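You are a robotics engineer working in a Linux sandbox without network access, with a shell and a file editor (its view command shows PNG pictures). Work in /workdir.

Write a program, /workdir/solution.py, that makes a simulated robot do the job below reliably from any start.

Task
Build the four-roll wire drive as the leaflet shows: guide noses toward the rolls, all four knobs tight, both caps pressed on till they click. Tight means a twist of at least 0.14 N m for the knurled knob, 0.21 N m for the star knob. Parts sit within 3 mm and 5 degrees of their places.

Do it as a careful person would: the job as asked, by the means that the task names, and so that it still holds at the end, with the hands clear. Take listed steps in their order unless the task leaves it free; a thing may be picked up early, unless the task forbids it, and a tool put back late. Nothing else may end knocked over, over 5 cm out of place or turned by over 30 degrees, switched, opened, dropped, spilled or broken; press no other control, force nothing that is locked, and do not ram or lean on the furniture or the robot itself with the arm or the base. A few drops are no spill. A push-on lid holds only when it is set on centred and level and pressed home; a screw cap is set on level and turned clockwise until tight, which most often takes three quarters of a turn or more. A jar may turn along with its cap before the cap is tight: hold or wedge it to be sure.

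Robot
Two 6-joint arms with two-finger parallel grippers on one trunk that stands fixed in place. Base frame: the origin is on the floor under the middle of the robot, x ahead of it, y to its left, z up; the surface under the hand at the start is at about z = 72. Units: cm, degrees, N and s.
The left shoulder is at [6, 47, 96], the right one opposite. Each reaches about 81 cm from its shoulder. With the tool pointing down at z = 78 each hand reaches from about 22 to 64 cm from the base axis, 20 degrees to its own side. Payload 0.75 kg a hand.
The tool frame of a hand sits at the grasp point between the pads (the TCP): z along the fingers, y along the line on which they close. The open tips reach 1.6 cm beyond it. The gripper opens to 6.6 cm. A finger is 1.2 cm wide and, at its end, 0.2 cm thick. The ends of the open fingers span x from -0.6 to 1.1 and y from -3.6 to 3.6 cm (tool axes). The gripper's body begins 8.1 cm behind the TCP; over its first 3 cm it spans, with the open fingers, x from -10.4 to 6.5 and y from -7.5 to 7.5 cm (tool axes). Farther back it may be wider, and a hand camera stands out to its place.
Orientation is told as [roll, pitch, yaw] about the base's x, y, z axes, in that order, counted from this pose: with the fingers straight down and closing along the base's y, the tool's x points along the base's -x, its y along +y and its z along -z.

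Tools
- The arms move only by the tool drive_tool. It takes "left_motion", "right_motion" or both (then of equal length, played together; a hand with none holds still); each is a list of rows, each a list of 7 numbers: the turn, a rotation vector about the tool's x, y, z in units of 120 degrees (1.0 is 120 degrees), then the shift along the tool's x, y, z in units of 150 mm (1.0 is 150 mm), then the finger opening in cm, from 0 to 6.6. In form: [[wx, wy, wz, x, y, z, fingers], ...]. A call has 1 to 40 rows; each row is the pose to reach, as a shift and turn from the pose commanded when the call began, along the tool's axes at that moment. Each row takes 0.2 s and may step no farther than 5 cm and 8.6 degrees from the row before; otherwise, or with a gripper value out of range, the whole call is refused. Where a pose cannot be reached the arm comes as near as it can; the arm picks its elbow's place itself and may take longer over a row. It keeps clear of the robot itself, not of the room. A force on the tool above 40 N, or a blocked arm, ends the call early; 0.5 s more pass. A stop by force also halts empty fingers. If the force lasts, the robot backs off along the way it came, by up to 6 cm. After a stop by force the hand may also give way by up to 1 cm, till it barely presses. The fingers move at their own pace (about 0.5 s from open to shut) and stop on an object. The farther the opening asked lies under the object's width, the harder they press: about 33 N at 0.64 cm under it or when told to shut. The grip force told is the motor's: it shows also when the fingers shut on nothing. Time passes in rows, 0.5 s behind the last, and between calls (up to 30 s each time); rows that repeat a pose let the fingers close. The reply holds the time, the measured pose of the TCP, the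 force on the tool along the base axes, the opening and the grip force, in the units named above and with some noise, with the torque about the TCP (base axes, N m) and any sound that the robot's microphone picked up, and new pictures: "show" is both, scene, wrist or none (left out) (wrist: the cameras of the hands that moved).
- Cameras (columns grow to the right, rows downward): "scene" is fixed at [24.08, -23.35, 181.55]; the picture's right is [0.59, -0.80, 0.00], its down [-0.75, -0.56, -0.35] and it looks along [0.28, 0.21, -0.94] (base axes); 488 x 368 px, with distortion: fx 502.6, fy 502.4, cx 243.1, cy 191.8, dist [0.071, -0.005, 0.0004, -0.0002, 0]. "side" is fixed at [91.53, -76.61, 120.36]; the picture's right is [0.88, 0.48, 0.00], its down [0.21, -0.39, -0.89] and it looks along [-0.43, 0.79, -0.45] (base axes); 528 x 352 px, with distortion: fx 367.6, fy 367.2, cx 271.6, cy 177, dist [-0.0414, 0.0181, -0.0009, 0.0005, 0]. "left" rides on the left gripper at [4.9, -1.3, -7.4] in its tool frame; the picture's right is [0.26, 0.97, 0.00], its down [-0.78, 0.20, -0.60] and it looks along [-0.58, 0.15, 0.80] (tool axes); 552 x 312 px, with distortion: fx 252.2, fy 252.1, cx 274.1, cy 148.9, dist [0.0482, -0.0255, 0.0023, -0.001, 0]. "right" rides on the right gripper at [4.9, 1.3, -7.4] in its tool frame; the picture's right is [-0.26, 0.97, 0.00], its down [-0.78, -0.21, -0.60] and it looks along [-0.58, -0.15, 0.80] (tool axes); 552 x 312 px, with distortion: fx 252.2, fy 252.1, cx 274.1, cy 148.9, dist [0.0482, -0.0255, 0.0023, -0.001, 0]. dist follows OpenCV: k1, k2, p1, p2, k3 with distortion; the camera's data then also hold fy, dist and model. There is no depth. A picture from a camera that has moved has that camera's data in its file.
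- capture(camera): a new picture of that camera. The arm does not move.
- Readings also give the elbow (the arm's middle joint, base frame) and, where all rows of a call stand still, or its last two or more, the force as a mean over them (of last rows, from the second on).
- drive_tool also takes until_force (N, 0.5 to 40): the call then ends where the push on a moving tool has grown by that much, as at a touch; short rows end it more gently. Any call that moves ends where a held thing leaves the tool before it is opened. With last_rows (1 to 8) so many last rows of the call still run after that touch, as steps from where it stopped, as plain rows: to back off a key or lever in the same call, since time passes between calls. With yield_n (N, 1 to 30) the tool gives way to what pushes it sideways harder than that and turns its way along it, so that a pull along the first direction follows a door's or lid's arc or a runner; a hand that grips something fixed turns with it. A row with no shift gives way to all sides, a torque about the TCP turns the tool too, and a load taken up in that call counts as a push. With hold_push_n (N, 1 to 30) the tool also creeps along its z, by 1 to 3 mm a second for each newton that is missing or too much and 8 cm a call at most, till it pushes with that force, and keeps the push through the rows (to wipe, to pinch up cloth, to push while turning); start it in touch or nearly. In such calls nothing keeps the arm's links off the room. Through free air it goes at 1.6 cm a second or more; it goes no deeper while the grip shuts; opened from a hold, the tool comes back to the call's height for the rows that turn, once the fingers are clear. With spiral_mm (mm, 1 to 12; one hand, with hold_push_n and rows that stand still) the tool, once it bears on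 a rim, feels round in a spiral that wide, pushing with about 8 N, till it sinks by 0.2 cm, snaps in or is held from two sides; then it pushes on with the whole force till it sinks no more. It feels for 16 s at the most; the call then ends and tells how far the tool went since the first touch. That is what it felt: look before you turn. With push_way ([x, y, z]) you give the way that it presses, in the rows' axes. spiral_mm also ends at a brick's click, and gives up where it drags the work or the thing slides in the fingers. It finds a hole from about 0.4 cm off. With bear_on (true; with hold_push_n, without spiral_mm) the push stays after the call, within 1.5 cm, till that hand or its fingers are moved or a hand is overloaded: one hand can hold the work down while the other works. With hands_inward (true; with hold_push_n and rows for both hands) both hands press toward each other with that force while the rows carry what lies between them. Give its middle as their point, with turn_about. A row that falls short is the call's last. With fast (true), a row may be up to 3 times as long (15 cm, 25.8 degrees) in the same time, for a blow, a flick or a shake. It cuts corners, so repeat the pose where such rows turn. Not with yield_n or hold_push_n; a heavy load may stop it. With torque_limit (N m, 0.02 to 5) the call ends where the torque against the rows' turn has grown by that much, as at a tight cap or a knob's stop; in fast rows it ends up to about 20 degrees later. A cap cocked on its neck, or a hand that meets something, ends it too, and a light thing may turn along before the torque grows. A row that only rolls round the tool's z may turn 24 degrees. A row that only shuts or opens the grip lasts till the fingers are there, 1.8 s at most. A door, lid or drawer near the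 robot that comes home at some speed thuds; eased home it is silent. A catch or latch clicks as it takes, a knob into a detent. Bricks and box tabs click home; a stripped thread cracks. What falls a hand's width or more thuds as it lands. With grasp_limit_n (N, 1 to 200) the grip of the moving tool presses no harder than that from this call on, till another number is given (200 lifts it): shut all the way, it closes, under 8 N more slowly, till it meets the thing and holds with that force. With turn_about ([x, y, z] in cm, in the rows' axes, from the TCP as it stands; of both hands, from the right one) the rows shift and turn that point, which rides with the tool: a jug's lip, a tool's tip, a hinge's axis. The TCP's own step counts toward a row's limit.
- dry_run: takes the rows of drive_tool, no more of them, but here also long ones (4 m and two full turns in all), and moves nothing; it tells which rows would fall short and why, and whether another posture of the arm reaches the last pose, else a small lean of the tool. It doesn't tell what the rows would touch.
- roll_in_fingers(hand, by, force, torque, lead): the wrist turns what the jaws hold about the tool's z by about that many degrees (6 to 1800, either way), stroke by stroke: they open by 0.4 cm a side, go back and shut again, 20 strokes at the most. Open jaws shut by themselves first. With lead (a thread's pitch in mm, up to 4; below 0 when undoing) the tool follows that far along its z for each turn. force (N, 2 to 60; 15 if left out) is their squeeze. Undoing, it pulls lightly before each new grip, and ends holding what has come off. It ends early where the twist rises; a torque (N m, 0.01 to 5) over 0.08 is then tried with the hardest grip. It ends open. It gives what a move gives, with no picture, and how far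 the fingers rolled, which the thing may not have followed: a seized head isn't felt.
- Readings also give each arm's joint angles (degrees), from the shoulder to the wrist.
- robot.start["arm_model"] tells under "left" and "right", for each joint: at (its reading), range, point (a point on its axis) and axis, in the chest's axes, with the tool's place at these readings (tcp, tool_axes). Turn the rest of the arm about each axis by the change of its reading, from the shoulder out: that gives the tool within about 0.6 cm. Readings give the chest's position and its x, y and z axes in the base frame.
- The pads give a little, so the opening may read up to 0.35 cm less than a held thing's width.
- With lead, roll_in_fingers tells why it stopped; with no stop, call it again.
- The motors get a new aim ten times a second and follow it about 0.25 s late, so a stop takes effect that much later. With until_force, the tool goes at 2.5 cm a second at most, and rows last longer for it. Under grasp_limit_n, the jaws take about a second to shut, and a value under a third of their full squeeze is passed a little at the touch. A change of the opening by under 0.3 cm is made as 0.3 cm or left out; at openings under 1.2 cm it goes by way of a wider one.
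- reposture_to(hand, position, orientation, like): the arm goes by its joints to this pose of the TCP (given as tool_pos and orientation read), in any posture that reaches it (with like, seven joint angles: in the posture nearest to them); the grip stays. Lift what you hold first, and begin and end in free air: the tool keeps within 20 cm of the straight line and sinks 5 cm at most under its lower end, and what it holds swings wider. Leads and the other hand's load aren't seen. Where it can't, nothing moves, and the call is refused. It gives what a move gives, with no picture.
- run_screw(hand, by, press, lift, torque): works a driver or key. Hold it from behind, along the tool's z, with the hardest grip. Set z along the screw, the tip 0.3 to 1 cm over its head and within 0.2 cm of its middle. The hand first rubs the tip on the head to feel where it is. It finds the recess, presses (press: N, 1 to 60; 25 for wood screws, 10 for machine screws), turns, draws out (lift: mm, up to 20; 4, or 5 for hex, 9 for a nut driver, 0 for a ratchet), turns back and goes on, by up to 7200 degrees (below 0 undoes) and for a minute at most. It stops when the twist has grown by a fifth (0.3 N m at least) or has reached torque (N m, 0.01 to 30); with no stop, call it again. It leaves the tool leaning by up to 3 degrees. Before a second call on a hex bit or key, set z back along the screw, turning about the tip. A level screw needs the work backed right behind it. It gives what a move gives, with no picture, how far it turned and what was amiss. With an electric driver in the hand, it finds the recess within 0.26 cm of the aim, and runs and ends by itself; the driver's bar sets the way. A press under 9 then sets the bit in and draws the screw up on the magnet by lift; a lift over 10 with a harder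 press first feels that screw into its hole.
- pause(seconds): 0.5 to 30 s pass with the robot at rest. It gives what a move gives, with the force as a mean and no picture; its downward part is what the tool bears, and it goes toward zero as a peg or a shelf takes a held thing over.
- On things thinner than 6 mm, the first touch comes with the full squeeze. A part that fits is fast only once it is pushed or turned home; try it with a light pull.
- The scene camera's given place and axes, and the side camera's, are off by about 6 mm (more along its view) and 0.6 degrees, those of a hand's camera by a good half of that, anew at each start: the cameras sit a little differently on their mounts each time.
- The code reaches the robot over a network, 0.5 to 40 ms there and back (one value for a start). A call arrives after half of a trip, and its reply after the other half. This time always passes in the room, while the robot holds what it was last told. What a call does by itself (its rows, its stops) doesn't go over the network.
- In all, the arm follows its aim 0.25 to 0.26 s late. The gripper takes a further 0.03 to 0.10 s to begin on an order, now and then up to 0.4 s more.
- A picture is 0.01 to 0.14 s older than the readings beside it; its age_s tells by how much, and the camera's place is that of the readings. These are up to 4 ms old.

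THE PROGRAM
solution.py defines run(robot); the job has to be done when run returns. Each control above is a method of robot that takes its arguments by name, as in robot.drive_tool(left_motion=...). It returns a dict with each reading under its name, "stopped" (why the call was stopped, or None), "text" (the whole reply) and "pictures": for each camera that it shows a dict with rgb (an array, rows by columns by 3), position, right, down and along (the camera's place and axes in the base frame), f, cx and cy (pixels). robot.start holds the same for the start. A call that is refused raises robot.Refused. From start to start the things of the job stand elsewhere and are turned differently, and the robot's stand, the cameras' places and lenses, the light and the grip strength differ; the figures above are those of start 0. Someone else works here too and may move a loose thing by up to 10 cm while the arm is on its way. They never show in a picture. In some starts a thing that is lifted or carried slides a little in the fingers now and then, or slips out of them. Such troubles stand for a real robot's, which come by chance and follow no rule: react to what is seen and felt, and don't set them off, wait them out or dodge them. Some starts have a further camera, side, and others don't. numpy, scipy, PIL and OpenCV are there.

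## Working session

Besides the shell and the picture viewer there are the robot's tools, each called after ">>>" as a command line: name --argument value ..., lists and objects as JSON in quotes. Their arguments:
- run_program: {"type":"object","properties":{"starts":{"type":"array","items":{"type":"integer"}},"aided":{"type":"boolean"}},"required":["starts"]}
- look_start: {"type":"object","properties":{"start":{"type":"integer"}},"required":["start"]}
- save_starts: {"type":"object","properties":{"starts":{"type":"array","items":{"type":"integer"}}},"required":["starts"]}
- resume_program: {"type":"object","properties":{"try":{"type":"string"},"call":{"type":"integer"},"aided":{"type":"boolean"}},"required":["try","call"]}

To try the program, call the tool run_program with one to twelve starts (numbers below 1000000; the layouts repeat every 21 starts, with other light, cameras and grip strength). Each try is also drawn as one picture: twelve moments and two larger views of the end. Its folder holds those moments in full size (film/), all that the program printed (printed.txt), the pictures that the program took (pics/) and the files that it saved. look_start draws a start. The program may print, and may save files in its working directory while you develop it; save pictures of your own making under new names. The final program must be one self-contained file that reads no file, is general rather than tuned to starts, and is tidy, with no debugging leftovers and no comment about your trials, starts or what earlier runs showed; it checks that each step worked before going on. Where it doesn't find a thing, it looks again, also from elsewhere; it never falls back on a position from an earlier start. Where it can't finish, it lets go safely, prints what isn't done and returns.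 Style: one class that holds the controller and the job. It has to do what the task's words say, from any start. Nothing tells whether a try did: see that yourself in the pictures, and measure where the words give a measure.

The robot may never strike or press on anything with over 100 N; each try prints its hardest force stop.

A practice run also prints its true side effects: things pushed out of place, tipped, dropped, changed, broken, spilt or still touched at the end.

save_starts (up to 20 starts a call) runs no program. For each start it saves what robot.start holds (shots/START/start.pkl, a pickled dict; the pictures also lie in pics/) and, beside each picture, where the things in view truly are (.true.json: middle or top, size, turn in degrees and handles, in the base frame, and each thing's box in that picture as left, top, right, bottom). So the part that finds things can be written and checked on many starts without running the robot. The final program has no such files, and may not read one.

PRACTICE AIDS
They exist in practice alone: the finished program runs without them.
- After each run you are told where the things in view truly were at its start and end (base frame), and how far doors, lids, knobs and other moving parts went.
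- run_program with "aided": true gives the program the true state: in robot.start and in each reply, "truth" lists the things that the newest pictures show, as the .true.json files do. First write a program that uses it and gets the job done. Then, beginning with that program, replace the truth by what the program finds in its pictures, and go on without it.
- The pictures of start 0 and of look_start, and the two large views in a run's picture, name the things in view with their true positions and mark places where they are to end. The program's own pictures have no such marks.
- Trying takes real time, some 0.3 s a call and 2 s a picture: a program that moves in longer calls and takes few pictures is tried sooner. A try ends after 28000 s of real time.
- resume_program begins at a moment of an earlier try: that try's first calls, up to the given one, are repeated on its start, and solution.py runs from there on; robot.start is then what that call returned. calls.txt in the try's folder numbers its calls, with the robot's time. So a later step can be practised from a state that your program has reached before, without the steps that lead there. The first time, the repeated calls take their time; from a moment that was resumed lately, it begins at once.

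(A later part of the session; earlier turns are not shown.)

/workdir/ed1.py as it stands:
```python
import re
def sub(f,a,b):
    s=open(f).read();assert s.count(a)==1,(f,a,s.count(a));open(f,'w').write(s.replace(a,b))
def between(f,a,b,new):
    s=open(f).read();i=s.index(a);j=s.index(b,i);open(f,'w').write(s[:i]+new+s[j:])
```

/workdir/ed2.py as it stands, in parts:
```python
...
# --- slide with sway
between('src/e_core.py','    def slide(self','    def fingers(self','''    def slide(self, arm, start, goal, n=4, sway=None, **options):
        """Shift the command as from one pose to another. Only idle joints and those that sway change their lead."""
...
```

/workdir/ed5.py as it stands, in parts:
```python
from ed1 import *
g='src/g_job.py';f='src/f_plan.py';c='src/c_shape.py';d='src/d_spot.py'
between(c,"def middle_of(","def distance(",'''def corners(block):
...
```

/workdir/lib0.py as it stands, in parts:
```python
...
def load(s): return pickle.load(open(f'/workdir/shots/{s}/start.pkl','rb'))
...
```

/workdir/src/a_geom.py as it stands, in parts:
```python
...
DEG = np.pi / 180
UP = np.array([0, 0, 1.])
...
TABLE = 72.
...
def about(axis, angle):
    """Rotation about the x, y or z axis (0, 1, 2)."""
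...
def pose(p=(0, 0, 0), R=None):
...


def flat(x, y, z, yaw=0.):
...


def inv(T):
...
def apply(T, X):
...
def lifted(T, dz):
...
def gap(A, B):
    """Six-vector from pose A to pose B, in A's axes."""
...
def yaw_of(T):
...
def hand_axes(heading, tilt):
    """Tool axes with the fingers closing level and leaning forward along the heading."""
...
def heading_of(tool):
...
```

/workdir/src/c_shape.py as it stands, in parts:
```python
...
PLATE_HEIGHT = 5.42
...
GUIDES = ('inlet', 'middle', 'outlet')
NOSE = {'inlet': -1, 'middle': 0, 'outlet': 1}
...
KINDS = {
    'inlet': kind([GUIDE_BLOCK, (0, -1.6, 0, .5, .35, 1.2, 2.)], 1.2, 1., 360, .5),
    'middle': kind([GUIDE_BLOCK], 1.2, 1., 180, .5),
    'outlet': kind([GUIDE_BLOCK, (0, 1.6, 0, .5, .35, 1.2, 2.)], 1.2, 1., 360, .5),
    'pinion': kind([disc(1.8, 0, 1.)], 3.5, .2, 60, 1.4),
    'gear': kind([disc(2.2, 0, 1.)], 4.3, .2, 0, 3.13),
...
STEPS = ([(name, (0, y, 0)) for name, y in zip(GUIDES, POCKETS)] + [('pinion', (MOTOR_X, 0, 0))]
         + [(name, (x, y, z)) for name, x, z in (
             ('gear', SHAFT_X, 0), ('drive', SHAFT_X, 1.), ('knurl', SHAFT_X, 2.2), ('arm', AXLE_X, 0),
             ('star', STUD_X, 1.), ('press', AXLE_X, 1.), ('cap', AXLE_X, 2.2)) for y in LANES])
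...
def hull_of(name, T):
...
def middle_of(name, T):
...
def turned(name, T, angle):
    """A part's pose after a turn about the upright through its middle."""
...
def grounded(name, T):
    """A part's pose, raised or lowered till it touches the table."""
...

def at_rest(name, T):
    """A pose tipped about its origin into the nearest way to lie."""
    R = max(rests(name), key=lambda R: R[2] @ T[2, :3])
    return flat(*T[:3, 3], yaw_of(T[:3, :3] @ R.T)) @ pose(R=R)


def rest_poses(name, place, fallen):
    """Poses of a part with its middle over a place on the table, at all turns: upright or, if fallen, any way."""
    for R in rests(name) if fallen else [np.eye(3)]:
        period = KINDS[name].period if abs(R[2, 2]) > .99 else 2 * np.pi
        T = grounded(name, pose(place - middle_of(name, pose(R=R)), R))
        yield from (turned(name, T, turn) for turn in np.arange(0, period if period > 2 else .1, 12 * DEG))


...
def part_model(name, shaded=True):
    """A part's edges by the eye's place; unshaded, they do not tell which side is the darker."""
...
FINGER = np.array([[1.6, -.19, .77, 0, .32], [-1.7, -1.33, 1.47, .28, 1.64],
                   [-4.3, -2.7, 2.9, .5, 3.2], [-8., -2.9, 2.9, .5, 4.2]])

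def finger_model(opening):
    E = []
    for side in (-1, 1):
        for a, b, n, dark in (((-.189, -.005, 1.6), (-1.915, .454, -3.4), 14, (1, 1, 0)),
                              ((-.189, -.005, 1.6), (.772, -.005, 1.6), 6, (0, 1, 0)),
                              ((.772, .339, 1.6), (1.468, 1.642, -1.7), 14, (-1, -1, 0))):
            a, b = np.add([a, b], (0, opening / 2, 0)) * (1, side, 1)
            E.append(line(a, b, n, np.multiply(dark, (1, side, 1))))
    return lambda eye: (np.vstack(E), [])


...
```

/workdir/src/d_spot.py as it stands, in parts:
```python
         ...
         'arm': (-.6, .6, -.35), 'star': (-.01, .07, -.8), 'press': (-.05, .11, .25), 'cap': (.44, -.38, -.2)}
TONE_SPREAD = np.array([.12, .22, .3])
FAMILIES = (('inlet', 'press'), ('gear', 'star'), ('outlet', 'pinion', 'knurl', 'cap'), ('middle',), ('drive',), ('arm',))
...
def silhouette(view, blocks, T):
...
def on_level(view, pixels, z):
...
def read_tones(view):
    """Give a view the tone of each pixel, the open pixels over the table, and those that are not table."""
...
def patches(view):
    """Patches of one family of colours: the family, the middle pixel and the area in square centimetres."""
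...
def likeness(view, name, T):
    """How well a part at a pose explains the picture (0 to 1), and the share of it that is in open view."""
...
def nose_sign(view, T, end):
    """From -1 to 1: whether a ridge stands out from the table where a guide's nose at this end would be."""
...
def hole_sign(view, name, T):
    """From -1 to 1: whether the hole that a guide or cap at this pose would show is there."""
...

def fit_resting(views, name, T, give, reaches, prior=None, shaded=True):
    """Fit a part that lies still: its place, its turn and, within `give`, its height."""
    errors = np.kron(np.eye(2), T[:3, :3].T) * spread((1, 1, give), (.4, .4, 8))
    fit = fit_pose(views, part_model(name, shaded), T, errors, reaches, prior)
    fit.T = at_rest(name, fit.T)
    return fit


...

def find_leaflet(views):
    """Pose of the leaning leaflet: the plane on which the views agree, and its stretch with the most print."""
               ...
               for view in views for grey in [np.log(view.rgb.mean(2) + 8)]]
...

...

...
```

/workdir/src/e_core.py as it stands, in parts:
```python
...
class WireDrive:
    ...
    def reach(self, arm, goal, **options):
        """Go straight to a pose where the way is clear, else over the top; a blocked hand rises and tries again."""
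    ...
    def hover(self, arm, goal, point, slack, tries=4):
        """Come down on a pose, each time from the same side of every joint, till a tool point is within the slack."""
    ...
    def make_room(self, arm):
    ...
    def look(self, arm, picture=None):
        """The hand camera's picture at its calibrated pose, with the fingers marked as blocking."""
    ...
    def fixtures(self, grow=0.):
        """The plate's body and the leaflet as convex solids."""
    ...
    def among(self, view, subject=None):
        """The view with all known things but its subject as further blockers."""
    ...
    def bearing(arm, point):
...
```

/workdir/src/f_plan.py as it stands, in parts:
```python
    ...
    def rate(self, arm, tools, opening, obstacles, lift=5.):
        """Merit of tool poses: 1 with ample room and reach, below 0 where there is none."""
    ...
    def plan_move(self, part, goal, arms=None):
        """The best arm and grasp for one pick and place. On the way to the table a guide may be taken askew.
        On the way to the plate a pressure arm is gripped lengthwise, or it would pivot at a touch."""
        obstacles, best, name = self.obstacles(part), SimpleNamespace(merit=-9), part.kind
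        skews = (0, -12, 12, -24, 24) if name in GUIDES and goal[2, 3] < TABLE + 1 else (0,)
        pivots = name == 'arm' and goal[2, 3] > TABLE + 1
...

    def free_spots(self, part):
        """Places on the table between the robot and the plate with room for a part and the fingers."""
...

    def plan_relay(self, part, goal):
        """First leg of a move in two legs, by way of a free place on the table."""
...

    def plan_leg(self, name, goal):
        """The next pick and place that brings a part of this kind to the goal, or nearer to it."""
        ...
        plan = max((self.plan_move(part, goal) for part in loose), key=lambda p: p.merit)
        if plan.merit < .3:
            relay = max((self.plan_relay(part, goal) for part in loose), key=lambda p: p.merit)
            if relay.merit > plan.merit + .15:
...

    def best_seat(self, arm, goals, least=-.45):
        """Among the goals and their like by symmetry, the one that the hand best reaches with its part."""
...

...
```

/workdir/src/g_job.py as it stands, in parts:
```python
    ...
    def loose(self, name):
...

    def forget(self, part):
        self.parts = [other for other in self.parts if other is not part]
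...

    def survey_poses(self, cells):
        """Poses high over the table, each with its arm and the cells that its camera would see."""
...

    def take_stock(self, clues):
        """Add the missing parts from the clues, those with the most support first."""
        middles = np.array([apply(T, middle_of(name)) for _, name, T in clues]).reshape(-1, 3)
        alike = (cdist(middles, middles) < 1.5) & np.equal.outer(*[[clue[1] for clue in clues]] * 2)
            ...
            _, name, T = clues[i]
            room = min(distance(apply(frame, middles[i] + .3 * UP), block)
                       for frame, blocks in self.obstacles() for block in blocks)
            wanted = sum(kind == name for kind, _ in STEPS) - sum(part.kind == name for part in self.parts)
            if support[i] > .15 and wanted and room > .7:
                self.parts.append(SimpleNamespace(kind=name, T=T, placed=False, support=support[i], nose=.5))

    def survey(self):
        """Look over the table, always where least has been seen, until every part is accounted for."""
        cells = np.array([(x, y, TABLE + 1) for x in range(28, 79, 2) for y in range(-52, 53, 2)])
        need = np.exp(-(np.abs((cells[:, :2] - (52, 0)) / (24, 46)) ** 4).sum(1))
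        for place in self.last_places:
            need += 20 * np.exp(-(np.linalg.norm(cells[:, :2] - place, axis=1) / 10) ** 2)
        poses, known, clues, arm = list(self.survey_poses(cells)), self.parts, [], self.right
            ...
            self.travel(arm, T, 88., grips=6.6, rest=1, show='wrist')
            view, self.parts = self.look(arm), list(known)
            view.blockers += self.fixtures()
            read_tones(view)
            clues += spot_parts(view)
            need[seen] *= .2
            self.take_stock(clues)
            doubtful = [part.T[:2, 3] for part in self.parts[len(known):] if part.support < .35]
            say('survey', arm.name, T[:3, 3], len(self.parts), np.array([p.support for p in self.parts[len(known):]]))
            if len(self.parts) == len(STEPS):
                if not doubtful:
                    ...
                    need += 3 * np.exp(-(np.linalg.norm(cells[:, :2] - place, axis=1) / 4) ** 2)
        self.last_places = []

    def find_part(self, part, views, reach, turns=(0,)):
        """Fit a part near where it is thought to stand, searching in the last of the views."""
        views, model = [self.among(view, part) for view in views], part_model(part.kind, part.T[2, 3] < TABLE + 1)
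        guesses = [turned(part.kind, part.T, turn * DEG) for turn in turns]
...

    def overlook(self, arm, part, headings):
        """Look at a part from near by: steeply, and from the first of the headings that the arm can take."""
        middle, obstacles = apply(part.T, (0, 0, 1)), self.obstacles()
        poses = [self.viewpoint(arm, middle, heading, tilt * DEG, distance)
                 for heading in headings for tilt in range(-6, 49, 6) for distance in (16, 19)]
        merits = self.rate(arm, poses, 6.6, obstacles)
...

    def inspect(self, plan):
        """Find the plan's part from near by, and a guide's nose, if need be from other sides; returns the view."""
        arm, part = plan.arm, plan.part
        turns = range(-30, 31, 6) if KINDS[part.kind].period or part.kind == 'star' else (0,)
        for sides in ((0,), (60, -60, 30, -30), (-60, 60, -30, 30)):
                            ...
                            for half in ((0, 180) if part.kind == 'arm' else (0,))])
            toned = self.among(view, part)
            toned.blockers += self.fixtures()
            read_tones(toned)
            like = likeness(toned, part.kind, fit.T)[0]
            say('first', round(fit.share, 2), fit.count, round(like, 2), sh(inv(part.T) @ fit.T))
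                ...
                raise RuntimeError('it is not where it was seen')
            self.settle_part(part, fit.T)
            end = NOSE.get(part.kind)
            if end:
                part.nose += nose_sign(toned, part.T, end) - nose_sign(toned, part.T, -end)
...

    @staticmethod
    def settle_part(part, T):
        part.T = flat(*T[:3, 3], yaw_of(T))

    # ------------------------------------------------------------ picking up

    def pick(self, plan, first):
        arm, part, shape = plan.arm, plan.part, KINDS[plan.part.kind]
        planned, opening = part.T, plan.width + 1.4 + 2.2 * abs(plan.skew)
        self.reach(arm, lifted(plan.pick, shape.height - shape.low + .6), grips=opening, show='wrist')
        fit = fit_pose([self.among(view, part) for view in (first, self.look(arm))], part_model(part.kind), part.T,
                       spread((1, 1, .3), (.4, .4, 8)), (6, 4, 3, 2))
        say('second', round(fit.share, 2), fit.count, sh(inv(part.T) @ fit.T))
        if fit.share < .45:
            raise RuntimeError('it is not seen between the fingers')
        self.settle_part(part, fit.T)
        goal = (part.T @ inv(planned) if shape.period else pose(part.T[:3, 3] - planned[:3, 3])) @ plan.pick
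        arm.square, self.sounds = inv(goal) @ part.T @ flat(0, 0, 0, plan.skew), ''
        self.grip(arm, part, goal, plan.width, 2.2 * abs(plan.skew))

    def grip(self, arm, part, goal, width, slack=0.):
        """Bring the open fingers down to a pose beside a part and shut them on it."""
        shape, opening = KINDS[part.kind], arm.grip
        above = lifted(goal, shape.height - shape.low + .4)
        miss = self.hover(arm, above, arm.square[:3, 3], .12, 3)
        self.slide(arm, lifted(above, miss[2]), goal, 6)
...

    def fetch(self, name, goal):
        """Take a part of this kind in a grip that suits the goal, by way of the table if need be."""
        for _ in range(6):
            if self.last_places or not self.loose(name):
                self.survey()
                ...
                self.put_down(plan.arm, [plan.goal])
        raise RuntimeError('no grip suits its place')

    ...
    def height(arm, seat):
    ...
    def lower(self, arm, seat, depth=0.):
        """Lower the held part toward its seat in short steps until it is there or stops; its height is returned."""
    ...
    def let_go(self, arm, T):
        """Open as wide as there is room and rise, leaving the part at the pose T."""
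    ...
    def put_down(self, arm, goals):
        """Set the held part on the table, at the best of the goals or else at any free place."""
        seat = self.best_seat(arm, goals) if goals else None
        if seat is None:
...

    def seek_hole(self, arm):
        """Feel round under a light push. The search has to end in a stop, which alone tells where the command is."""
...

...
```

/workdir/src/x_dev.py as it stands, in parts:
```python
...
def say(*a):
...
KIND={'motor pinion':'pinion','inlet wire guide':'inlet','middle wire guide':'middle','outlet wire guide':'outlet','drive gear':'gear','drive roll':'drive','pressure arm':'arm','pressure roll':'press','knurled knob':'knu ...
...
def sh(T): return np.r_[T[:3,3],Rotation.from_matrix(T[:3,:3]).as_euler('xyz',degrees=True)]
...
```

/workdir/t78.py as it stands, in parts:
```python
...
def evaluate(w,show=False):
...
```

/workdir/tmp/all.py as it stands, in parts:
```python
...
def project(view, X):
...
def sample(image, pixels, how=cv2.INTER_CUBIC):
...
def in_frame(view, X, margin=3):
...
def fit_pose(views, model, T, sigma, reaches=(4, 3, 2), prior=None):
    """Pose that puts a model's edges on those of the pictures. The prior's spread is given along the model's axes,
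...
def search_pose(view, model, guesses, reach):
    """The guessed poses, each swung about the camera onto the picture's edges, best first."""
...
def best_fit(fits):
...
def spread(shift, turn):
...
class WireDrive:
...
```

View /workdir/tmp/a.png

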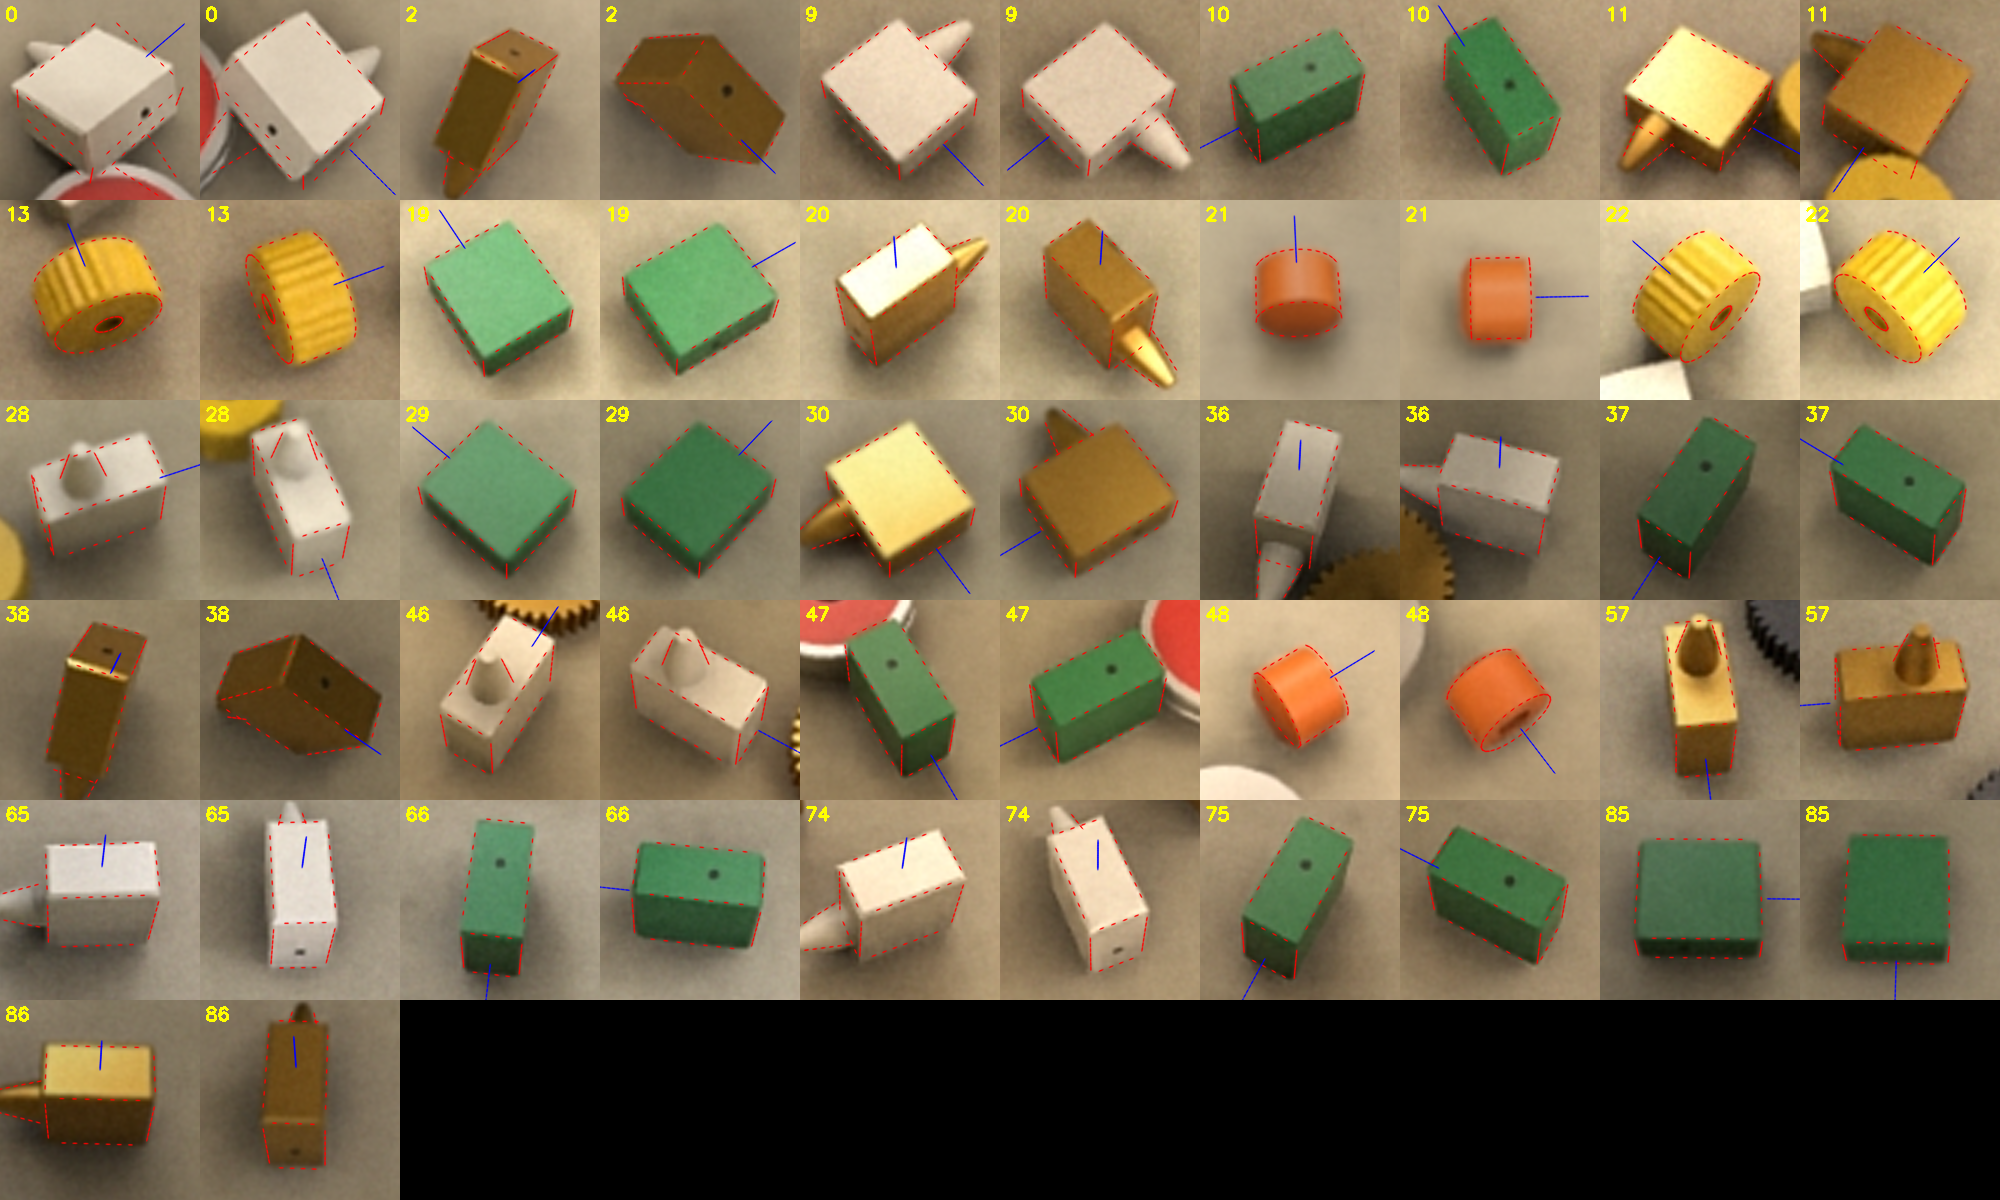

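```bash
cd /workdir && cat > ed6.py <<'E'
from ed1 import *
g='src/g_job.py';f='src/f_plan.py';c='src/c_shape.py';d='src/d_spot.py'
sub(c,'''    """A pose tipped about its origin into the nearest way to lie."""
''','''    """A pose tipped about its origin into the nearest way to lie."""
    if KINDS[name].period < 2 and abs(T[2, 2]) < .9:
        T = T @ flat(0, 0, 0, -np.arctan2(T[2, 0], T[2, 1]))
''')
sub(c,"def rest_poses(","""def upright(T):
    return T[2, 2] > .9


def rest_poses(""")
open(c,'a').write('''

def tipping_grasps(name, T, tilt):
    """Tool poses, with their widths, that hold a fallen part by a level axis about which it can be tipped."""
    spins = range(0, 180, 15) if KINDS[name].period < 2 and T[2, 2] < -.9 else (0,)
    for axis in [about(2, spin * DEG)[:, 0] for spin in spins] + [np.array([0, 1., 0])] * (name in GUIDES):
        endwise = name in GUIDES and axis[1]
        point = apply(T, (0, .65 * NOSE[name] if endwise else 0, KINDS[name].low + .5))
        for x, y, z in (T[:3, :3] @ axis, -T[:3, :3] @ axis):
            if abs(z) < .1:
                R = hand_axes(np.arctan2(-x, y), tilt)
                yield (pose(point - R @ (.29 + .15 * np.sign(tilt), 0, 1.32), R),
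                       2.2 + 1.3 * abs(NOSE[name]) if endwise else KINDS[name].width)


def headroom(part, tool):
    """How far the fingertips have to rise from a grasp to be level with the part's top."""
    tips = apply(tool, [(x, 0, FINGER[0, 0]) for x in FINGER[0, 1:3]])
    return hull_of(part.kind, part.T)[:, 2].max() - tips[:, 2].min()
''')
between(d,"def fit_resting(","def find_leaflet(",'''def fit_resting(views, name, T, give, reaches, prior=None, tip=.4):
    """Fit a part that lies still: its place, its turn and, within `give`, its height."""
    errors = np.kron(np.eye(2), T[:3, :3].T) * spread((1, 1, give), (tip, tip, 8))
    fit = fit_pose(views, part_model(name, T[2, 3] < TABLE + PLATE_HEIGHT - 1), T, errors, reaches, prior)
    fit.T = at_rest(name, fit.T)
    return fit


def laid_down(view, name, T):
    """A part's pose, moved along the line of sight till it rests on the table."""
    T = at_rest(name, T)
    return pose(on_level(view, project(view, T[:3, 3]), grounded(name, T)[2, 3])[0], T[:3, :3])


def weigh_pose(view, name, T):
    """Fit of a fallen part near a guessed pose, with a score from its edges, its colour, its hole and its nose."""
    start = (search_pose(view, part_model(name), [T], 34) + [T])[0]
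    fit = fit_resting([view], name, laid_down(view, name, start), .3, (5, 3, 2), tip=TIP)
    fit.like = likeness(view, name, fit.T)[0]
    fit.score = fit.share + .8 * fit.like + .25 * hole_sign(view, name, fit.T)
    fit.score += .12 * nose_sign(view, fit.T, NOSE[name]) if NOSE.get(name) else 0
    return fit


def spot_parts(view, kinds, fallen):
    """The parts of these kinds, fallen or only upright, on the table in a view with tones: score, kind and pose."""
    found = []
    for family, middle, area in patches(view):
        options = []
        for name in (name for name in family if name in kinds):
            place = on_level(view, middle, TABLE + middle_of(name, np.eye(4))[2])[0]
            guesses, way = list(rest_poses(name, place, fallen)), place - view.T[:3, 3]
            full = silhouette(view, KINDS[name].blocks, guesses[0]).sum() * (way @ view.T[:3, 2]) ** 3 / np.linalg.norm(way)
            if not .25 < area * view.focal.prod() / (full + 1) < 1.7 + fallen:
                continue
            starts = [laid_down(view, name, T)
                      for T in search_pose(view, part_model(name), guesses, 14 if name == 'arm' else 7)[:3 + 5 * fallen]]
            for T in starts + [turned(name, T, np.pi) for T in starts if KINDS[name].period > 4]:
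                fit = fit_resting([view], name, T, .05, (4, 2))
                like, seen = likeness(view, name, fit.T)
                options.append((like * seen * fit.share, name, grounded(name, fit.T)))
        if options:
            found.append(max(options, key=lambda option: option[0]))
    return found


''')
sub(d,"TONE_SPREAD =","TIP = .4\nTONE_SPREAD =")
# planning
sub(f,"""        obstacles, best, name = self.obstacles(part), SimpleNamespace(merit=-9), part.kind
        skews""","""        if not upright(part.T):
            return self.plan_tip(part, arms)
        obstacles, best, name = self.obstacles(part), SimpleNamespace(merit=-9), part.kind
        skews""")
sub(f,"    def plan_relay(",'''    def plan_tip(self, part, arms=None):
        """The best arm, grasp and free place to tip a fallen part toward upright, by picking it with the hand leaning
        one way and setting it down with the hand leaning the other. At worst it is only moved there."""
        name, obstacles, best = part.kind, self.obstacles(part), SimpleNamespace(merit=-9)
        spots, tilts = self.free_spots(part), np.arange(-42, 55, 6) * DEG
        spots, options = spots[::len(spots) // 14 + 1], []
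        for arm, tilt in itertools.product(arms or self.arms, tilts):
            for tool, width in tipping_grasps(name, part.T, tilt):
                merit = self.rate(arm, [tool], width + .8, obstacles)[0]
                for put in tilts:
                    T = pose(R=hand_axes(0, put)) @ inv(tool) @ part.T
                    rest = at_rest(name, T)
                    short, gain = np.linalg.norm(gap(at_rest(name, rest), rest)[3:]), rest[2, 2] - part.T[2, 2]
                    short = np.arccos(min(rest[2, :3] @ (T[2, :3] if KINDS[name].period > 2 else
                                                         (0, np.hypot(*T[2, :2]), T[2, 2])), 1))
                    if short < 20 * DEG and gain > -.1 and merit > -.4:
                        cost = 1.2 * short + .9 * (gain < .3)
                        options.append((merit - cost, cost, arm, tool, width, T[:3, :3]))
        for bound, cost, arm, tool, width, R in sorted(options, key=lambda option: -option[0])[:60]:
            if bound > best.merit + .05:
                goals = [grounded(name, flat(*spot, self.bearing(arm, spot) + turn * DEG) @ pose(R=R))
                         for spot in spots for turn in range(-90, 91, 30)]
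                merits = self.rate(arm, [goal @ inv(part.T) @ tool for goal in goals], width + .5, obstacles)
                if min(bound, merits.max() - cost) > best.merit:
                    best = SimpleNamespace(merit=min(bound, merits.max() - cost), part=part, arm=arm, pick=tool,
                                           goal=goals[merits.argmax()], width=width, skew=0.)
        return best

    def plan_relay(''')
sub(f,"""                    short, gain = np.linalg.norm(gap(at_rest(name, rest), rest)[3:]), rest[2, 2] - part.T[2, 2]
""","""                    gain = rest[2, 2] - part.T[2, 2]
""")
between(f,"        if plan.merit < .3:\n            relay","    def best_seat(",'''        for part in loose:
            if plan.merit < .3 and upright(part.T):
                relay = self.plan_relay(part, goal)
                plan = relay if relay.merit > plan.merit + .15 else plan
        if plan.merit < -.3:
            plan = self.plan_clearing(loose[0])
        if plan.merit < -.3:
            raise RuntimeError('no hand can get at it')
        return plan

    def plan_clearing(self, part):
        """The move that takes the nearest neighbour of a hemmed-in part to a free place."""
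        def room(other):
            return cdist(hull_of(other.kind, other.T), hull_of(part.kind, part.T)).min()

        other = min((p for p in self.parts if p is not part and not p.placed), key=room, default=None)
        if other is None or room(other) > 6:
            return SimpleNamespace(merit=-9)
        spots = self.free_spots(other)
        spots = spots[np.linalg.norm(spots - part.T[:3, 3], axis=1) > 11]
        plans = [self.plan_move(other, flat(*spot, yaw_of(other.T))) for spot in spots[::len(spots) // 5 + 1]]
        return max(plans, key=lambda plan: plan.merit, default=SimpleNamespace(merit=-9))

''')
# job
sub(g,"def take_stock(self, clues):","def take_stock(self, clues, fallen):")
sub(g,"np.array([apply(T, middle_of(name)) for","np.array([middle_of(name, T) for")
sub(g,"apply(frame, middles[i] + .3 * UP)","apply(frame, (*middles[i, :2], TABLE + .3))")
sub(g,"""            wanted = sum(kind == name for kind, _ in STEPS) - sum(part.kind == name for part in self.parts)
            if support[i] > .15 and wanted and room > .7:
                self.parts.append(SimpleNamespace(kind=name, T=T, placed=False, support=support[i], nose=.5))
""","""            if support[i] > .15 and name in self.missing() and room > .7 - .4 * fallen:
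                self.parts.append(SimpleNamespace(kind=name, T=T, placed=False, fallen=fallen, support=support[i], nose=.5))
""")
sub(g,"    def forget(self, part):",'''    def missing(self):
        return Counter(name for name, _ in STEPS) - Counter(part.kind for part in self.parts)

    def forget(self, part):''')
sub(g,"""        \"\"\"Look over the table, always where least has been seen, until every part is accounted for.\"\"\"
        cells = np.array([(x, y, TABLE + 1) for x in range(28, 79, 2) for y in range(-52, 53, 2)])
""","""        \"\"\"Look over the table, always where least has been seen, until every part is accounted for.
        A part that has gone astray may have fallen over.\"\"\"
        cells = np.array([(x, y, TABLE + 1) for x in range(24, 79, 2) for y in range(-58, 59, 2)])
        kinds, fallen, self.surveyed = self.missing(), self.surveyed, True
""")
sub(g,"""            view, self.parts = self.look(arm), list(known)
            view.blockers += self.fixtures()
            read_tones(view)
            clues += spot_parts(view)
            need[seen] *= .2
            self.take_stock(clues)
""","""            self.parts = list(known)
            clues += spot_parts(self.toned(self.look(arm)), kinds, fallen)
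            need[seen] *= .2
            self.take_stock(clues, fallen)
""")
sub(g,"            if len(self.parts) == len(STEPS):","            if not self.missing():")
sub(g,"    def survey_poses(",'''    def toned(self, view, subject=None):
        """The view with its tones, and with all known things but its subject masked."""
        view = self.among(view, subject)
        view.blockers += self.fixtures()
        read_tones(view)
        return view

    def survey_poses(''')
between(g,"        views, model = [self.among(view, part) for view in views], part_model(part.kind, part","    def overlook(",'''        views, name, fits = [self.among(view, part) for view in views], part.kind, []
        guesses = [turned(name, part.T, turn * DEG) for turn in turns]
        for T in search_pose(views[-1], part_model(name), guesses, reach)[:3]:
            fits.append(fit_resting(views, name, T, .2, (5, 3, 2), at_rest(name, lifted(T, part.T[2, 3] - T[2, 3]))))
        return best_fit(fits)

''')
sub(g,"def overlook(self, arm, part, headings):","def overlook(self, arm, part, headings, steepest=-6):")
sub(g,"middle, obstacles = apply(part.T, (0, 0, 1)), self.obstacles()","middle, obstacles = part.T[:3, 3] + part.T[:3, 2], self.obstacles()")
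sub(g,"for tilt in range(-6, 49, 6) for distance in (16, 19)]","for tilt in range(steepest, 49, 6) for distance in (16, 19)]")
sub(g,"    def inspect(self, plan):",'''    def examine(self, part):
        """Tell how a part lies that may have fallen over, looking from more sides while that is unclear."""
        name, arm = part.kind, self.left if part.T[1, 3] > 0 else self.right
        poses = list(rest_poses(name, middle_of(name, part.T), True))
        axes, scores = np.array([T[:3, 2] for T in poses]), np.zeros(len(poses))
        for count, side in enumerate((-45, 45, 0, -80, 80)):
            headings = self.bearing(arm, part.T[:3, 3]) + side * DEG * np.array([1, .7, .4])
            view = self.toned(self.overlook(arm, part, headings, 18 if count > 1 else -6), part)
            fits = [weigh_pose(view, name, T) for T in poses]
            scores += [fit.score for fit in fits]
            best = scores.argmax()
            lead = scores[best] - scores[axes @ axes[best] < .75].max()
            say('examine', name, axes[best], 'lead %.2f share %.2f like %.2f' % (lead, fits[best].share, fits[best].like), truth_of(self, part))
            if count and lead > .25:
                break
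        if scores[best] < .6 * (count + 1):
            self.parts = [other for other in self.parts if other.placed]
            raise RuntimeError('it is not where it was seen')
        part.T, part.fallen = fits[best].T, False

    def inspect(self, plan):''')
sub(g,"turns = range(-30, 31, 6) if KINDS[part.kind].period or part.kind == 'star' else (0,)","turns = range(-30, 31, 6) if KINDS[part.kind].period or part.kind == 'star' or not upright(part.T) else (0,)")
sub(g,"""            toned = self.among(view, part)
            toned.blockers += self.fixtures()
            read_tones(toned)
""","""            toned = self.toned(view, part)
""")
sub(g,"""            self.settle_part(part, fit.T)
            end = NOSE.get(part.kind)
""","""            part.T, end = fit.T, upright(fit.T) and NOSE.get(part.kind)
""")
between(g,"    @staticmethod\n    def settle_part","    # ------------------------------------------------------------ picking up","")
between(g,"    def pick(self","        miss = self.hover(arm, above",'''    def pick(self, plan, first):
        arm, part = plan.arm, plan.part
        planned, opening = part.T, plan.width + 1.4 + 2.2 * abs(plan.skew)
        self.reach(arm, lifted(plan.pick, headroom(part, plan.pick) + .6), grips=opening, show='wrist')
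        fit = fit_resting([self.among(view, part) for view in (first, self.look(arm))], part.kind, part.T, .3, (6, 4, 3, 2))
        say('second', round(fit.share, 2), fit.count, sh(inv(part.T) @ fit.T))
        if fit.share < .45:
            raise RuntimeError('it is not seen between the fingers')
        part.T, round_ = fit.T, not KINDS[part.kind].period and abs(fit.T[2, 2]) > .9
        goal = (pose(part.T[:3, 3] - planned[:3, 3]) if round_ else part.T @ inv(planned)) @ plan.pick
        arm.square, self.sounds = inv(goal) @ part.T @ flat(0, 0, 0, plan.skew), ''
        self.grip(arm, part, goal, plan.width, 2.2 * abs(plan.skew))

    def grip(self, arm, part, goal, width, slack=0.):
        """Bring the open fingers down to a pose beside a part and shut them on it."""
        above, opening = lifted(goal, headroom(part, goal) + .4), arm.grip
''')
between(g,"        for _ in range(6):\n            if self.last_places","        raise RuntimeError('no grip suits",'''        for _ in range(9):
            if self.last_places or not self.loose(name):
                self.survey()
            if not self.loose(name):
                self.parts = [part for part in self.parts if part.placed]
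                raise LookupError('it is nowhere to be seen')
            for part in self.loose(name):
                if part.fallen:
                    self.examine(part)
            rough = self.plan_leg(name, goal)
            self.stage = 'pick ' + name
            view = self.inspect(rough)
            plan = self.plan_move(rough.part, rough.goal, [rough.arm])
            say('plan', rough.part.kind, rough.arm.name, 'relay' * (rough.goal is not goal), 'tip' * (not upright(rough.part.T)), '%.2f %.2f' % (rough.merit, plan.merit))
            if plan.merit > min(rough.merit - .2, .3):
                self.pick(plan, view)
                if plan.goal is goal:
                    return plan.arm
                self.stage = 'relay ' + name
                plan.part.fallen = not upright(plan.part.T)
                self.put_down(plan.arm, [plan.goal])
''')
between(g,"        seat = self.best_seat(arm, goals) if goals else None","    def seek_hole(",'''        part, name = arm.part, arm.part.kind
        seat = self.best_seat(arm, goals) if goals else None
        if seat is None:
            spots, level = self.free_spots(part), pose(R=at_rest(name, part.T)[:3, :3])
            spots = spots[np.argsort(np.linalg.norm(spots[:, :2] - (38, 4 * arm.side), axis=1))[:40:4]]
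            turns = range(0, 360, 20) if KINDS[name].period or not upright(level) else (0,)
            seat = self.best_seat(arm, [grounded(name, flat(*spot, turn * DEG) @ level)
                                        for spot in spots for turn in turns], -np.inf)
        self.make_room(arm)
        self.reach(arm, lifted(seat @ inv(arm.held), 1.2))
        self.lower(arm, seat, -.5)
        self.let_go(arm, grounded(name, at_rest(name, part.T)))

''')
sub('src/e_core.py',"        self.last_places = []\n","        self.last_places = []\n        self.surveyed = False\n")
sub('src/x_dev.py',"KIND={","def truth_of(W,p): return [(t['centre'],t['tilt']) for t in W.reply.get('truth',[]) if KIND[t['name']]==p.kind and np.hypot(*(t['centre'][:2]-p.T[:2,3]))<5]\nKIND={")
E
python ed6.py; head -12 src/a_geom.py; grep -n "middle_of" src/*.py exp3*.py | cut -c1-140; sed -n '/def lower/,/def relax/p' src/g_job.py
```

```text
"""Builds the four-roll wire drive with two soft arms and their hand cameras."""
import time
from types import SimpleNamespace

import cv2
import numpy as np
from scipy.optimize import least_squares
from scipy.spatial import ConvexHull
from scipy.spatial.distance import cdist
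from scipy.spatial.transform import Rotation

DEG = np.pi / 180
src/c_shape.py:82:def middle_of(name, T):
src/c_shape.py:88:    return flat(*middle_of(name, T), angle) @ pose(-middle_of(name, T)) @ T
src/c_shape.py:120:        T = grounded(name, pose(place - middle_of(name, pose(R=R)), R))
src/d_spot.py:140:            place = on_level(view, middle, TABLE + middle_of(name, np.eye(4))[2])[0]
src/g_job.py:37:        middles = np.array([middle_of(name, T) for _, name, T in clues]).reshape(-1, 3)
src/g_job.py:95:        poses = list(rest_poses(name, middle_of(name, part.T), True))
exp30.py:13:                say('TRIAL',name,ok,len(R.log)-c,'%.0f'%(W.reply['time']-t),sh(inv(seat)@part.T),truth_near(W,seat@pose(middle_o
exp31.py:12:            cands=[p for p in W.loose(name) if any(KIND[t['name']]==name and np.hypot(*(t['centre'][:2]-apply(p.T,middle_of(name
    def lower(self, arm, seat, depth=0.):
        """Lower the held part toward its seat in short steps until it is there or stops; its height is returned."""
        goal = seat @ inv(arm.held)
        while True:
            before = self.height(arm, seat)
            after = max(before - .5, depth - .3)
            self.slide(arm, lifted(goal, before), lifted(goal, after), 3)
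            height = self.height(arm, seat)
            say('  h %.2f' % after, sh(inv(seat) @ arm.part.T), self.reply[arm.name + '_force'])
            if height < depth + .1 or before - height < .15:
                return height

    def relax(self, arm):
```

```bash
cd /workdir && python - <<'E'
from ed1 import *
g='src/g_job.py';f='src/f_plan.py';c='src/c_shape.py';d='src/d_spot.py'
sub('src/a_geom.py',"import time\n","from collections import Counter\n")
between(f,"        name, obstacles, best = part.kind, self.obstacles(part), SimpleNamespace(merit=-9)\n        spots, tilts","    def plan_relay(",'''        name, obstacles, best = part.kind, self.obstacles(part), SimpleNamespace(merit=-9)
        spots, tilts = self.free_spots(part), np.arange(-45, 55, 5) * DEG
        for arm in arms or self.arms:
            frames = [flat(*spot, self.bearing(arm, spot) + turn * DEG)
                      for spot in spots[::len(spots) // 20 + 1] for turn in range(-90, 91, 30)]
            puts = []
            for R in (hand_axes(0, tilt) for tilt in tilts):
                merits = self.rate(arm, [frame @ pose(.85 * UP - R @ PAD, R) for frame in frames], 4, obstacles)
                puts.append((merits.max(), frames[merits.argmax()] @ pose(R=R)))
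            for tool, width in (hold for tilt in tilts for hold in tipping_grasps(name, part.T, tilt)):
                pick, held = self.rate(arm, [tool], width + .8, obstacles)[0], inv(tool) @ part.T
                for put, hand in puts if pick > best.merit else ():
                    T = hand @ pose(R=held[:3, :3])
                    rest = at_rest(name, T)
                    short, gain = np.arccos(min(unspun(name, T)[2, :3] @ rest[2, :3], 1)), rest[2, 2] - part.T[2, 2]
                    merit = min(pick, put) - 1.2 * short
                    merit = merit if gain > .3 else min(merit, .05 * merit)
                    if merit > best.merit and short < 20 * DEG and gain > -.1:
                        best = SimpleNamespace(merit=merit, part=part, arm=arm, goal=grounded(name, T), pick=tool,
                                               width=width, skew=0.)
        return best

''')
between(c,"def at_rest(","    R = max(rests",'''def unspun(name, T):
    """The pose of a round part that lies on its side, spun about its axis so that its y points upward."""
    return T @ flat(0, 0, 0, -np.arctan2(T[2, 0], T[2, 1])) if KINDS[name].period < 2 and abs(T[2, 2]) < .999 else T


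def at_rest(name, T):
    """A pose tipped about its origin into the nearest way to lie."""
    T = unspun(name, T) if abs(T[2, 2]) < .9 else T
''')
sub(c,"(.29 + .15 * np.sign(tilt), 0, 1.32)","(PAD + (.15 * np.sign(tilt), 0, 0))")
sub(c,"\n\ndef finger_model(","PAD = np.array([.29, 0, 1.32])  # a point between the pads, close to their tips\n\n\ndef finger_model(")
E
grep -n "PAD = " -B4 -A3 src/c_shape.py; cat > t79.py <<'E'
import dev,sys,pickle,time
from dev import *
import t78
dev.say=lambda *a:None
cases=t78.cases;res=t78.res;_,best=t78.evaluate((1,.2,.1))
for i,k in best.items():
    c=cases[i];T=res[i][1][-1][k][6];name=c['name']
    if upright(T): continue
    W=WireDrive.__new__(WireDrive);vars(W).update(c['W']);part=SimpleNamespace(kind=name,T=T,placed=False);W.parts=W.parts+[part];t0=time.time()
    p=W.plan_tip(part)
    def th(T): return '%d/%d'%(heading_of(T)/DEG,np.arctan2(T[:2,2]@(np.cos(heading_of(T)),np.sin(heading_of(T))),-T[2,2])/DEG)
    if p.merit==-9: print(i,name,'none');continue
    put=p.goal@inv(T)@p.pick
    print(i,name,T[:2,3],T[2,:3],p.arm.name,'%.2f'%p.merit,'pick',th(p.pick),'put',th(put),p.goal[:2,3],p.goal[2,:3],'real %.2f'%W.rate(p.arm,[put],p.width+.5,W.obstacles(part))[0],'%.1fs'%(time.time()-t0))
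E
python t79.py
```

```text
245-
246-# Cross-sections of a finger along the tool's z: z, far x, near x, inner y, outer y (from the pad's plane).
247-FINGER = np.array([[1.6, -.19, .77, 0, .32], [-1.7, -1.33, 1.47, .28, 1.64],
248-                   [-4.3, -2.7, 2.9, .5, 3.2], [-8., -2.9, 2.9, .5, 4.2]])
249:PAD = np.array([.29, 0, 1.32])  # a point between the pads, close to their tips
250-
251-
252-def finger_model(opening):
0 inlet [46.76 18.69] [1.00 0.00 0.00] left 0.30 pick -109/49 put -14/-39 [35.00 18.00] [ 0.00 -0.00  1.00] real 0.99 0.9s
2 outlet [53.32 35.53] [ 0.00 -0.73  0.68] left 0.95 pick -72/10 put -47/-34 [31.00 20.00] [-0.00 -0.03  1.00] real 1.00 0.9s
9 inlet [50.51 28.71] [-1.00  0.00  0.00] left 0.31 pick -12/-20 put -145/50 [33.00  8.00] [-0.34  0.00  0.94] real 0.97 0.9s
10 middle [55.62 38.33] [0.00 1.00 0.00] left 0.97 pick -104/-40 put -145/49 [33.00  8.00] [0.00 0.00 1.00] real 0.97 1.1s
11 outlet [60.01 20.09] [-1.00  0.00  0.00] left 0.05 pick 0/20 put -60/20 [31.00  2.00] [-1.00 -0.00  0.00] real 1.00 1.0s
13 knurl [49.32 30.96] [0.00 1.00 0.00] left 0.05 pick -29/5 put -84/5 [39.00  0.00] [-0.00  1.00  0.00] real 1.00 1.0s
19 middle [49.55 21.03] [-1.00  0.00  0.00] left 0.05 pick -30/-5 put -47/-5 [31.00 20.00] [-1.00  0.00  0.00] real 1.00 0.9s
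20 outlet [55.15 38.55] [ 0.00  0.00 -1.00] left 0.97 pick -92/-40 put -143/50 [33.00 10.00] [-0.00  1.00  0.00] real 0.97 1.0s
21 cap [ 45.22 -20.80] [0.00 1.00 0.00] right 0.08 pick 156/-40 put -36/49 [ 33.00 -10.00] [-0.00  0.00  1.00] real 0.97 1.0s
22 knurl [43.68 46.88] [0.00 1.00 0.00] left 0.05 pick 14/0 put -151/0 [31.00  0.00] [0.00 1.00 0.00] real 1.00 1.0s
28 inlet [47.23 31.18] [ 0.00 -1.00  0.00] left 0.86 pick 57/-35 put 46/50 [41.00 14.00] [-0.00 -0.09  1.00] real 0.97 1.0s
29 middle [51.47 22.60] [-1.00  0.00  0.00] left 0.27 pick 168/-20 put 46/50 [41.00 14.00] [-0.34  0.00  0.94] real 0.97 1.0s
30 outlet [56.49 28.96] [-1.00  0.00  0.00] left 0.05 pick -18/5 put -27/5 [37.00 -2.00] [-1.00  0.00  0.00] real 0.90 0.9s
31 cap [ 40.71 -24.61] [ 0.00  0.00 -1.00] right 0.78 pick 89/-40 put -38/49 [ 35.00 -10.00] [ 0.00 -1.00 -0.00] real 0.97 2.2s
36 inlet [46.67 11.63] [ 0.00  0.00 -1.00] left 0.60 pick -179/-25 put 38/49 [37.00  8.00] [-0.97  0.00 -0.26] real 0.97 1.0s
37 middle [45.05 25.65] [0.00 1.00 0.00] left 0.97 pick -94/-40 put 38/49 [37.00  8.00] [-0.00  0.00  1.00] real 0.97 0.9s
38 outlet [61.38 27.88] [ 0.00 -0.73  0.68] left 0.95 pick -65/5 put -47/-40 [31.00 20.00] [-0.00 -0.03  1.00] real 1.00 0.9s
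39 cap [ 40.58 -36.28] [ 0.00  0.00 -1.00] right 0.97 pick 14/-40 put 143/50 [ 33.00 -10.00] [ 0.97 -0.26 -0.00] real 0.97 2.1s
46 inlet [41.92 11.53] [ 0.00 -1.00  0.00] left 0.96 pick 74/-40 put 53/49 [43.00 20.00] [-0.00 -0.00  1.00] real 0.97 1.1s
47 middle [52.70 23.68] [0.00 1.00 0.00] left 0.05 pick -29/-5 put -66/-5 [43.00 20.00] [-0.00  1.00  0.00] real 1.00 0.9s
48 cap [ 42.25 -29.66] [0.00 1.00 0.00] right 0.04 pick -86/5 put 52/5 [41.00 -2.00] [0.00 1.00 0.00] real 1.00 1.0s
57 outlet [57.08 16.45] [0.00 1.00 0.00] left 0.05 pick -56/14 put -63/14 [31.00 -4.00] [0.00 1.00 0.00] real 1.00 0.8s
65 inlet [55.33 47.10] [ 0.00  0.00 -1.00] left 0.93 pick 150/-40 put 32/50 [33.00  4.00] [-1.00  0.00 -0.00] real 0.76 1.2s
66 middle [43.46 23.41] [0.00 1.00 0.00] left 0.55 pick -71/-20 put 32/50 [33.00  4.00] [-0.00  0.34  0.94] real 0.97 1.1s
74 inlet [59.36 27.30] [ 0.00  0.00 -1.00] left 0.05 pick -119/0 put -153/0 [31.00 -4.00] [ 0.00  0.00 -1.00] real 1.00 1.0s
75 middle [51.36 21.59] [0.00 1.00 0.00] left 0.55 pick -89/-20 put 30/49 [31.00  4.00] [0.00 0.34 0.94] real 0.97 1.0s
77 cap [ 47.48 -35.23] [ 0.00  0.00 -1.00] right 0.70 pick -30/-40 put 149/49 [31.00 -4.00] [ 0.87  0.50 -0.00] real 0.97 2.3s
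85 middle [56.68 22.25] [-1.00  0.00  0.00] left 0.05 pick 32/5 put -30/5 [31.00  2.00] [-1.00  0.00  0.00] real 1.00 1.0s
86 outlet [59.65 29.41] [ 0.00  0.00 -1.00] left 0.95 pick 128/-40 put 32/49 [33.00  4.00] [ 1.00 -0.00 -0.00] real 0.76 1.1s
```

```bash
cd /workdir && python - <<'E'
from ed1 import *
f='src/f_plan.py'
sub(f,"""                puts.append((merits.max(), frames[merits.argmax()] @ pose(R=R)))
""","""                i = np.argmax(merits - [.01 * np.hypot(frame[0, 3] - 39, frame[1, 3]) for frame in frames])
                puts.append((merits[i], frames[i] @ pose(R=R)))
""")
E
cat > t80.py <<'E'
import dev,sys,pickle,time
from dev import *
dev.say=lambda *a:None
cases=pickle.load(open('tmp/falls.pkl','rb'));out=[]
for i,c in enumerate(cases):
    name=c['name'];W=WireDrive.__new__(WireDrive);vars(W).update(c['W']);t0=time.time();v=W.toned(c['views'][0]);p=np.array(c['t0']['centre'])
    cl=spot_parts(v,{name},True);near=[s for s,n,T in cl if np.linalg.norm(middle_of(n,T)[:2]-p[:2])<2.5];far=[s for s,n,T in cl if np.linalg.norm(middle_of(n,T)[:2]-p[:2])>=2.5]
    vis=in_frame(v,p[None])[0] and sample(np.uint8(v.open),project(v,p[None,None]),0)[0,0]
    out.append('%d%s%d:%.2f%s%s'%(i,name[:3],c['t0']['tilt'],max(near,default=0),'/%.2f'%max(far) if far and max(far)>.04 else '','' if vis else '(hid)'))
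print(' '.join(out),time.time()-t0)
E
python t80.py
```

```text
0inl100:0.40 1mid0:0.52 2out46:0.46 3cap0:0.63 4knu0:0.63/0.08 5knu180:0.49/0.13 6sta0:0.41 7arm0:0.84 8pin0:0.00 9inl90:0.34 10mid90:0.58 11out90:0.00/0.15 12cap0:0.63 13knu90:0.67/0.12 14sta0:0.33 15arm0:0.84 16dri180:0.00 17gea0:0.65 18inl0:0.00(hid) 19mid90:0.00(hid) 20out180:0.21 21cap87:0.55 22knu90:0.47/0.08 23knu0:0.30/0.19 24sta0:0.25 25arm0:0.80 26dri0:0.00 27pre0:0.69 28inl90:0.00 29mid90:0.54 30out90:0.35 31cap180:0.00(hid) 32sta0:0.28 33arm0:0.58 34dri0:0.27 35pre0:0.00/0.69(hid) 36inl180:0.17 37mid90:0.41 38out46:0.44 39cap180:0.74 40knu0:0.55/0.15 41knu0:0.47/0.64 42sta0:0.36 43arm0:0.64 44dri0:0.00 45pre180:0.28 46inl90:0.00 47mid90:0.00(hid) 48cap86:0.00(hid) 49knu0:0.59 50knu0:0.48/0.70 51sta0:0.28/0.07 52arm0:0.80 53dri0:0.33 54pre0:0.51 55inl0:0.10 56mid0:0.52 57out90:0.37 58cap0:0.63 59knu0:0.49/0.09 60knu0:0.62/0.16 61sta0:0.22 62arm0:0.79 63dri0:0.00 64pin0:0.66/0.14 65inl180:0.00 66mid90:0.42 67out0:0.48 68cap0:0.65 69knu180:0.62/0.22 70knu0:0.66/0.19 71sta0:0.41 72dri0:0.49 73pin0:0.00 74inl180:0.00 75mid90:0.43 76out0:0.32 77cap180:0.69 78knu0:0.47/0.16 79knu0:0.68/0.05 80sta0:0.32 81arm0:0.86 82dri0:0.00 83pre0:0.54 84inl0:0.11 85mid90:0.74 86out180:0.30 87cap0:0.70 88knu0:0.46 89knu0:0.60/0.12 90sta0:0.31 91arm0:0.93 92dri0:0.39 0.2962627410888672
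```

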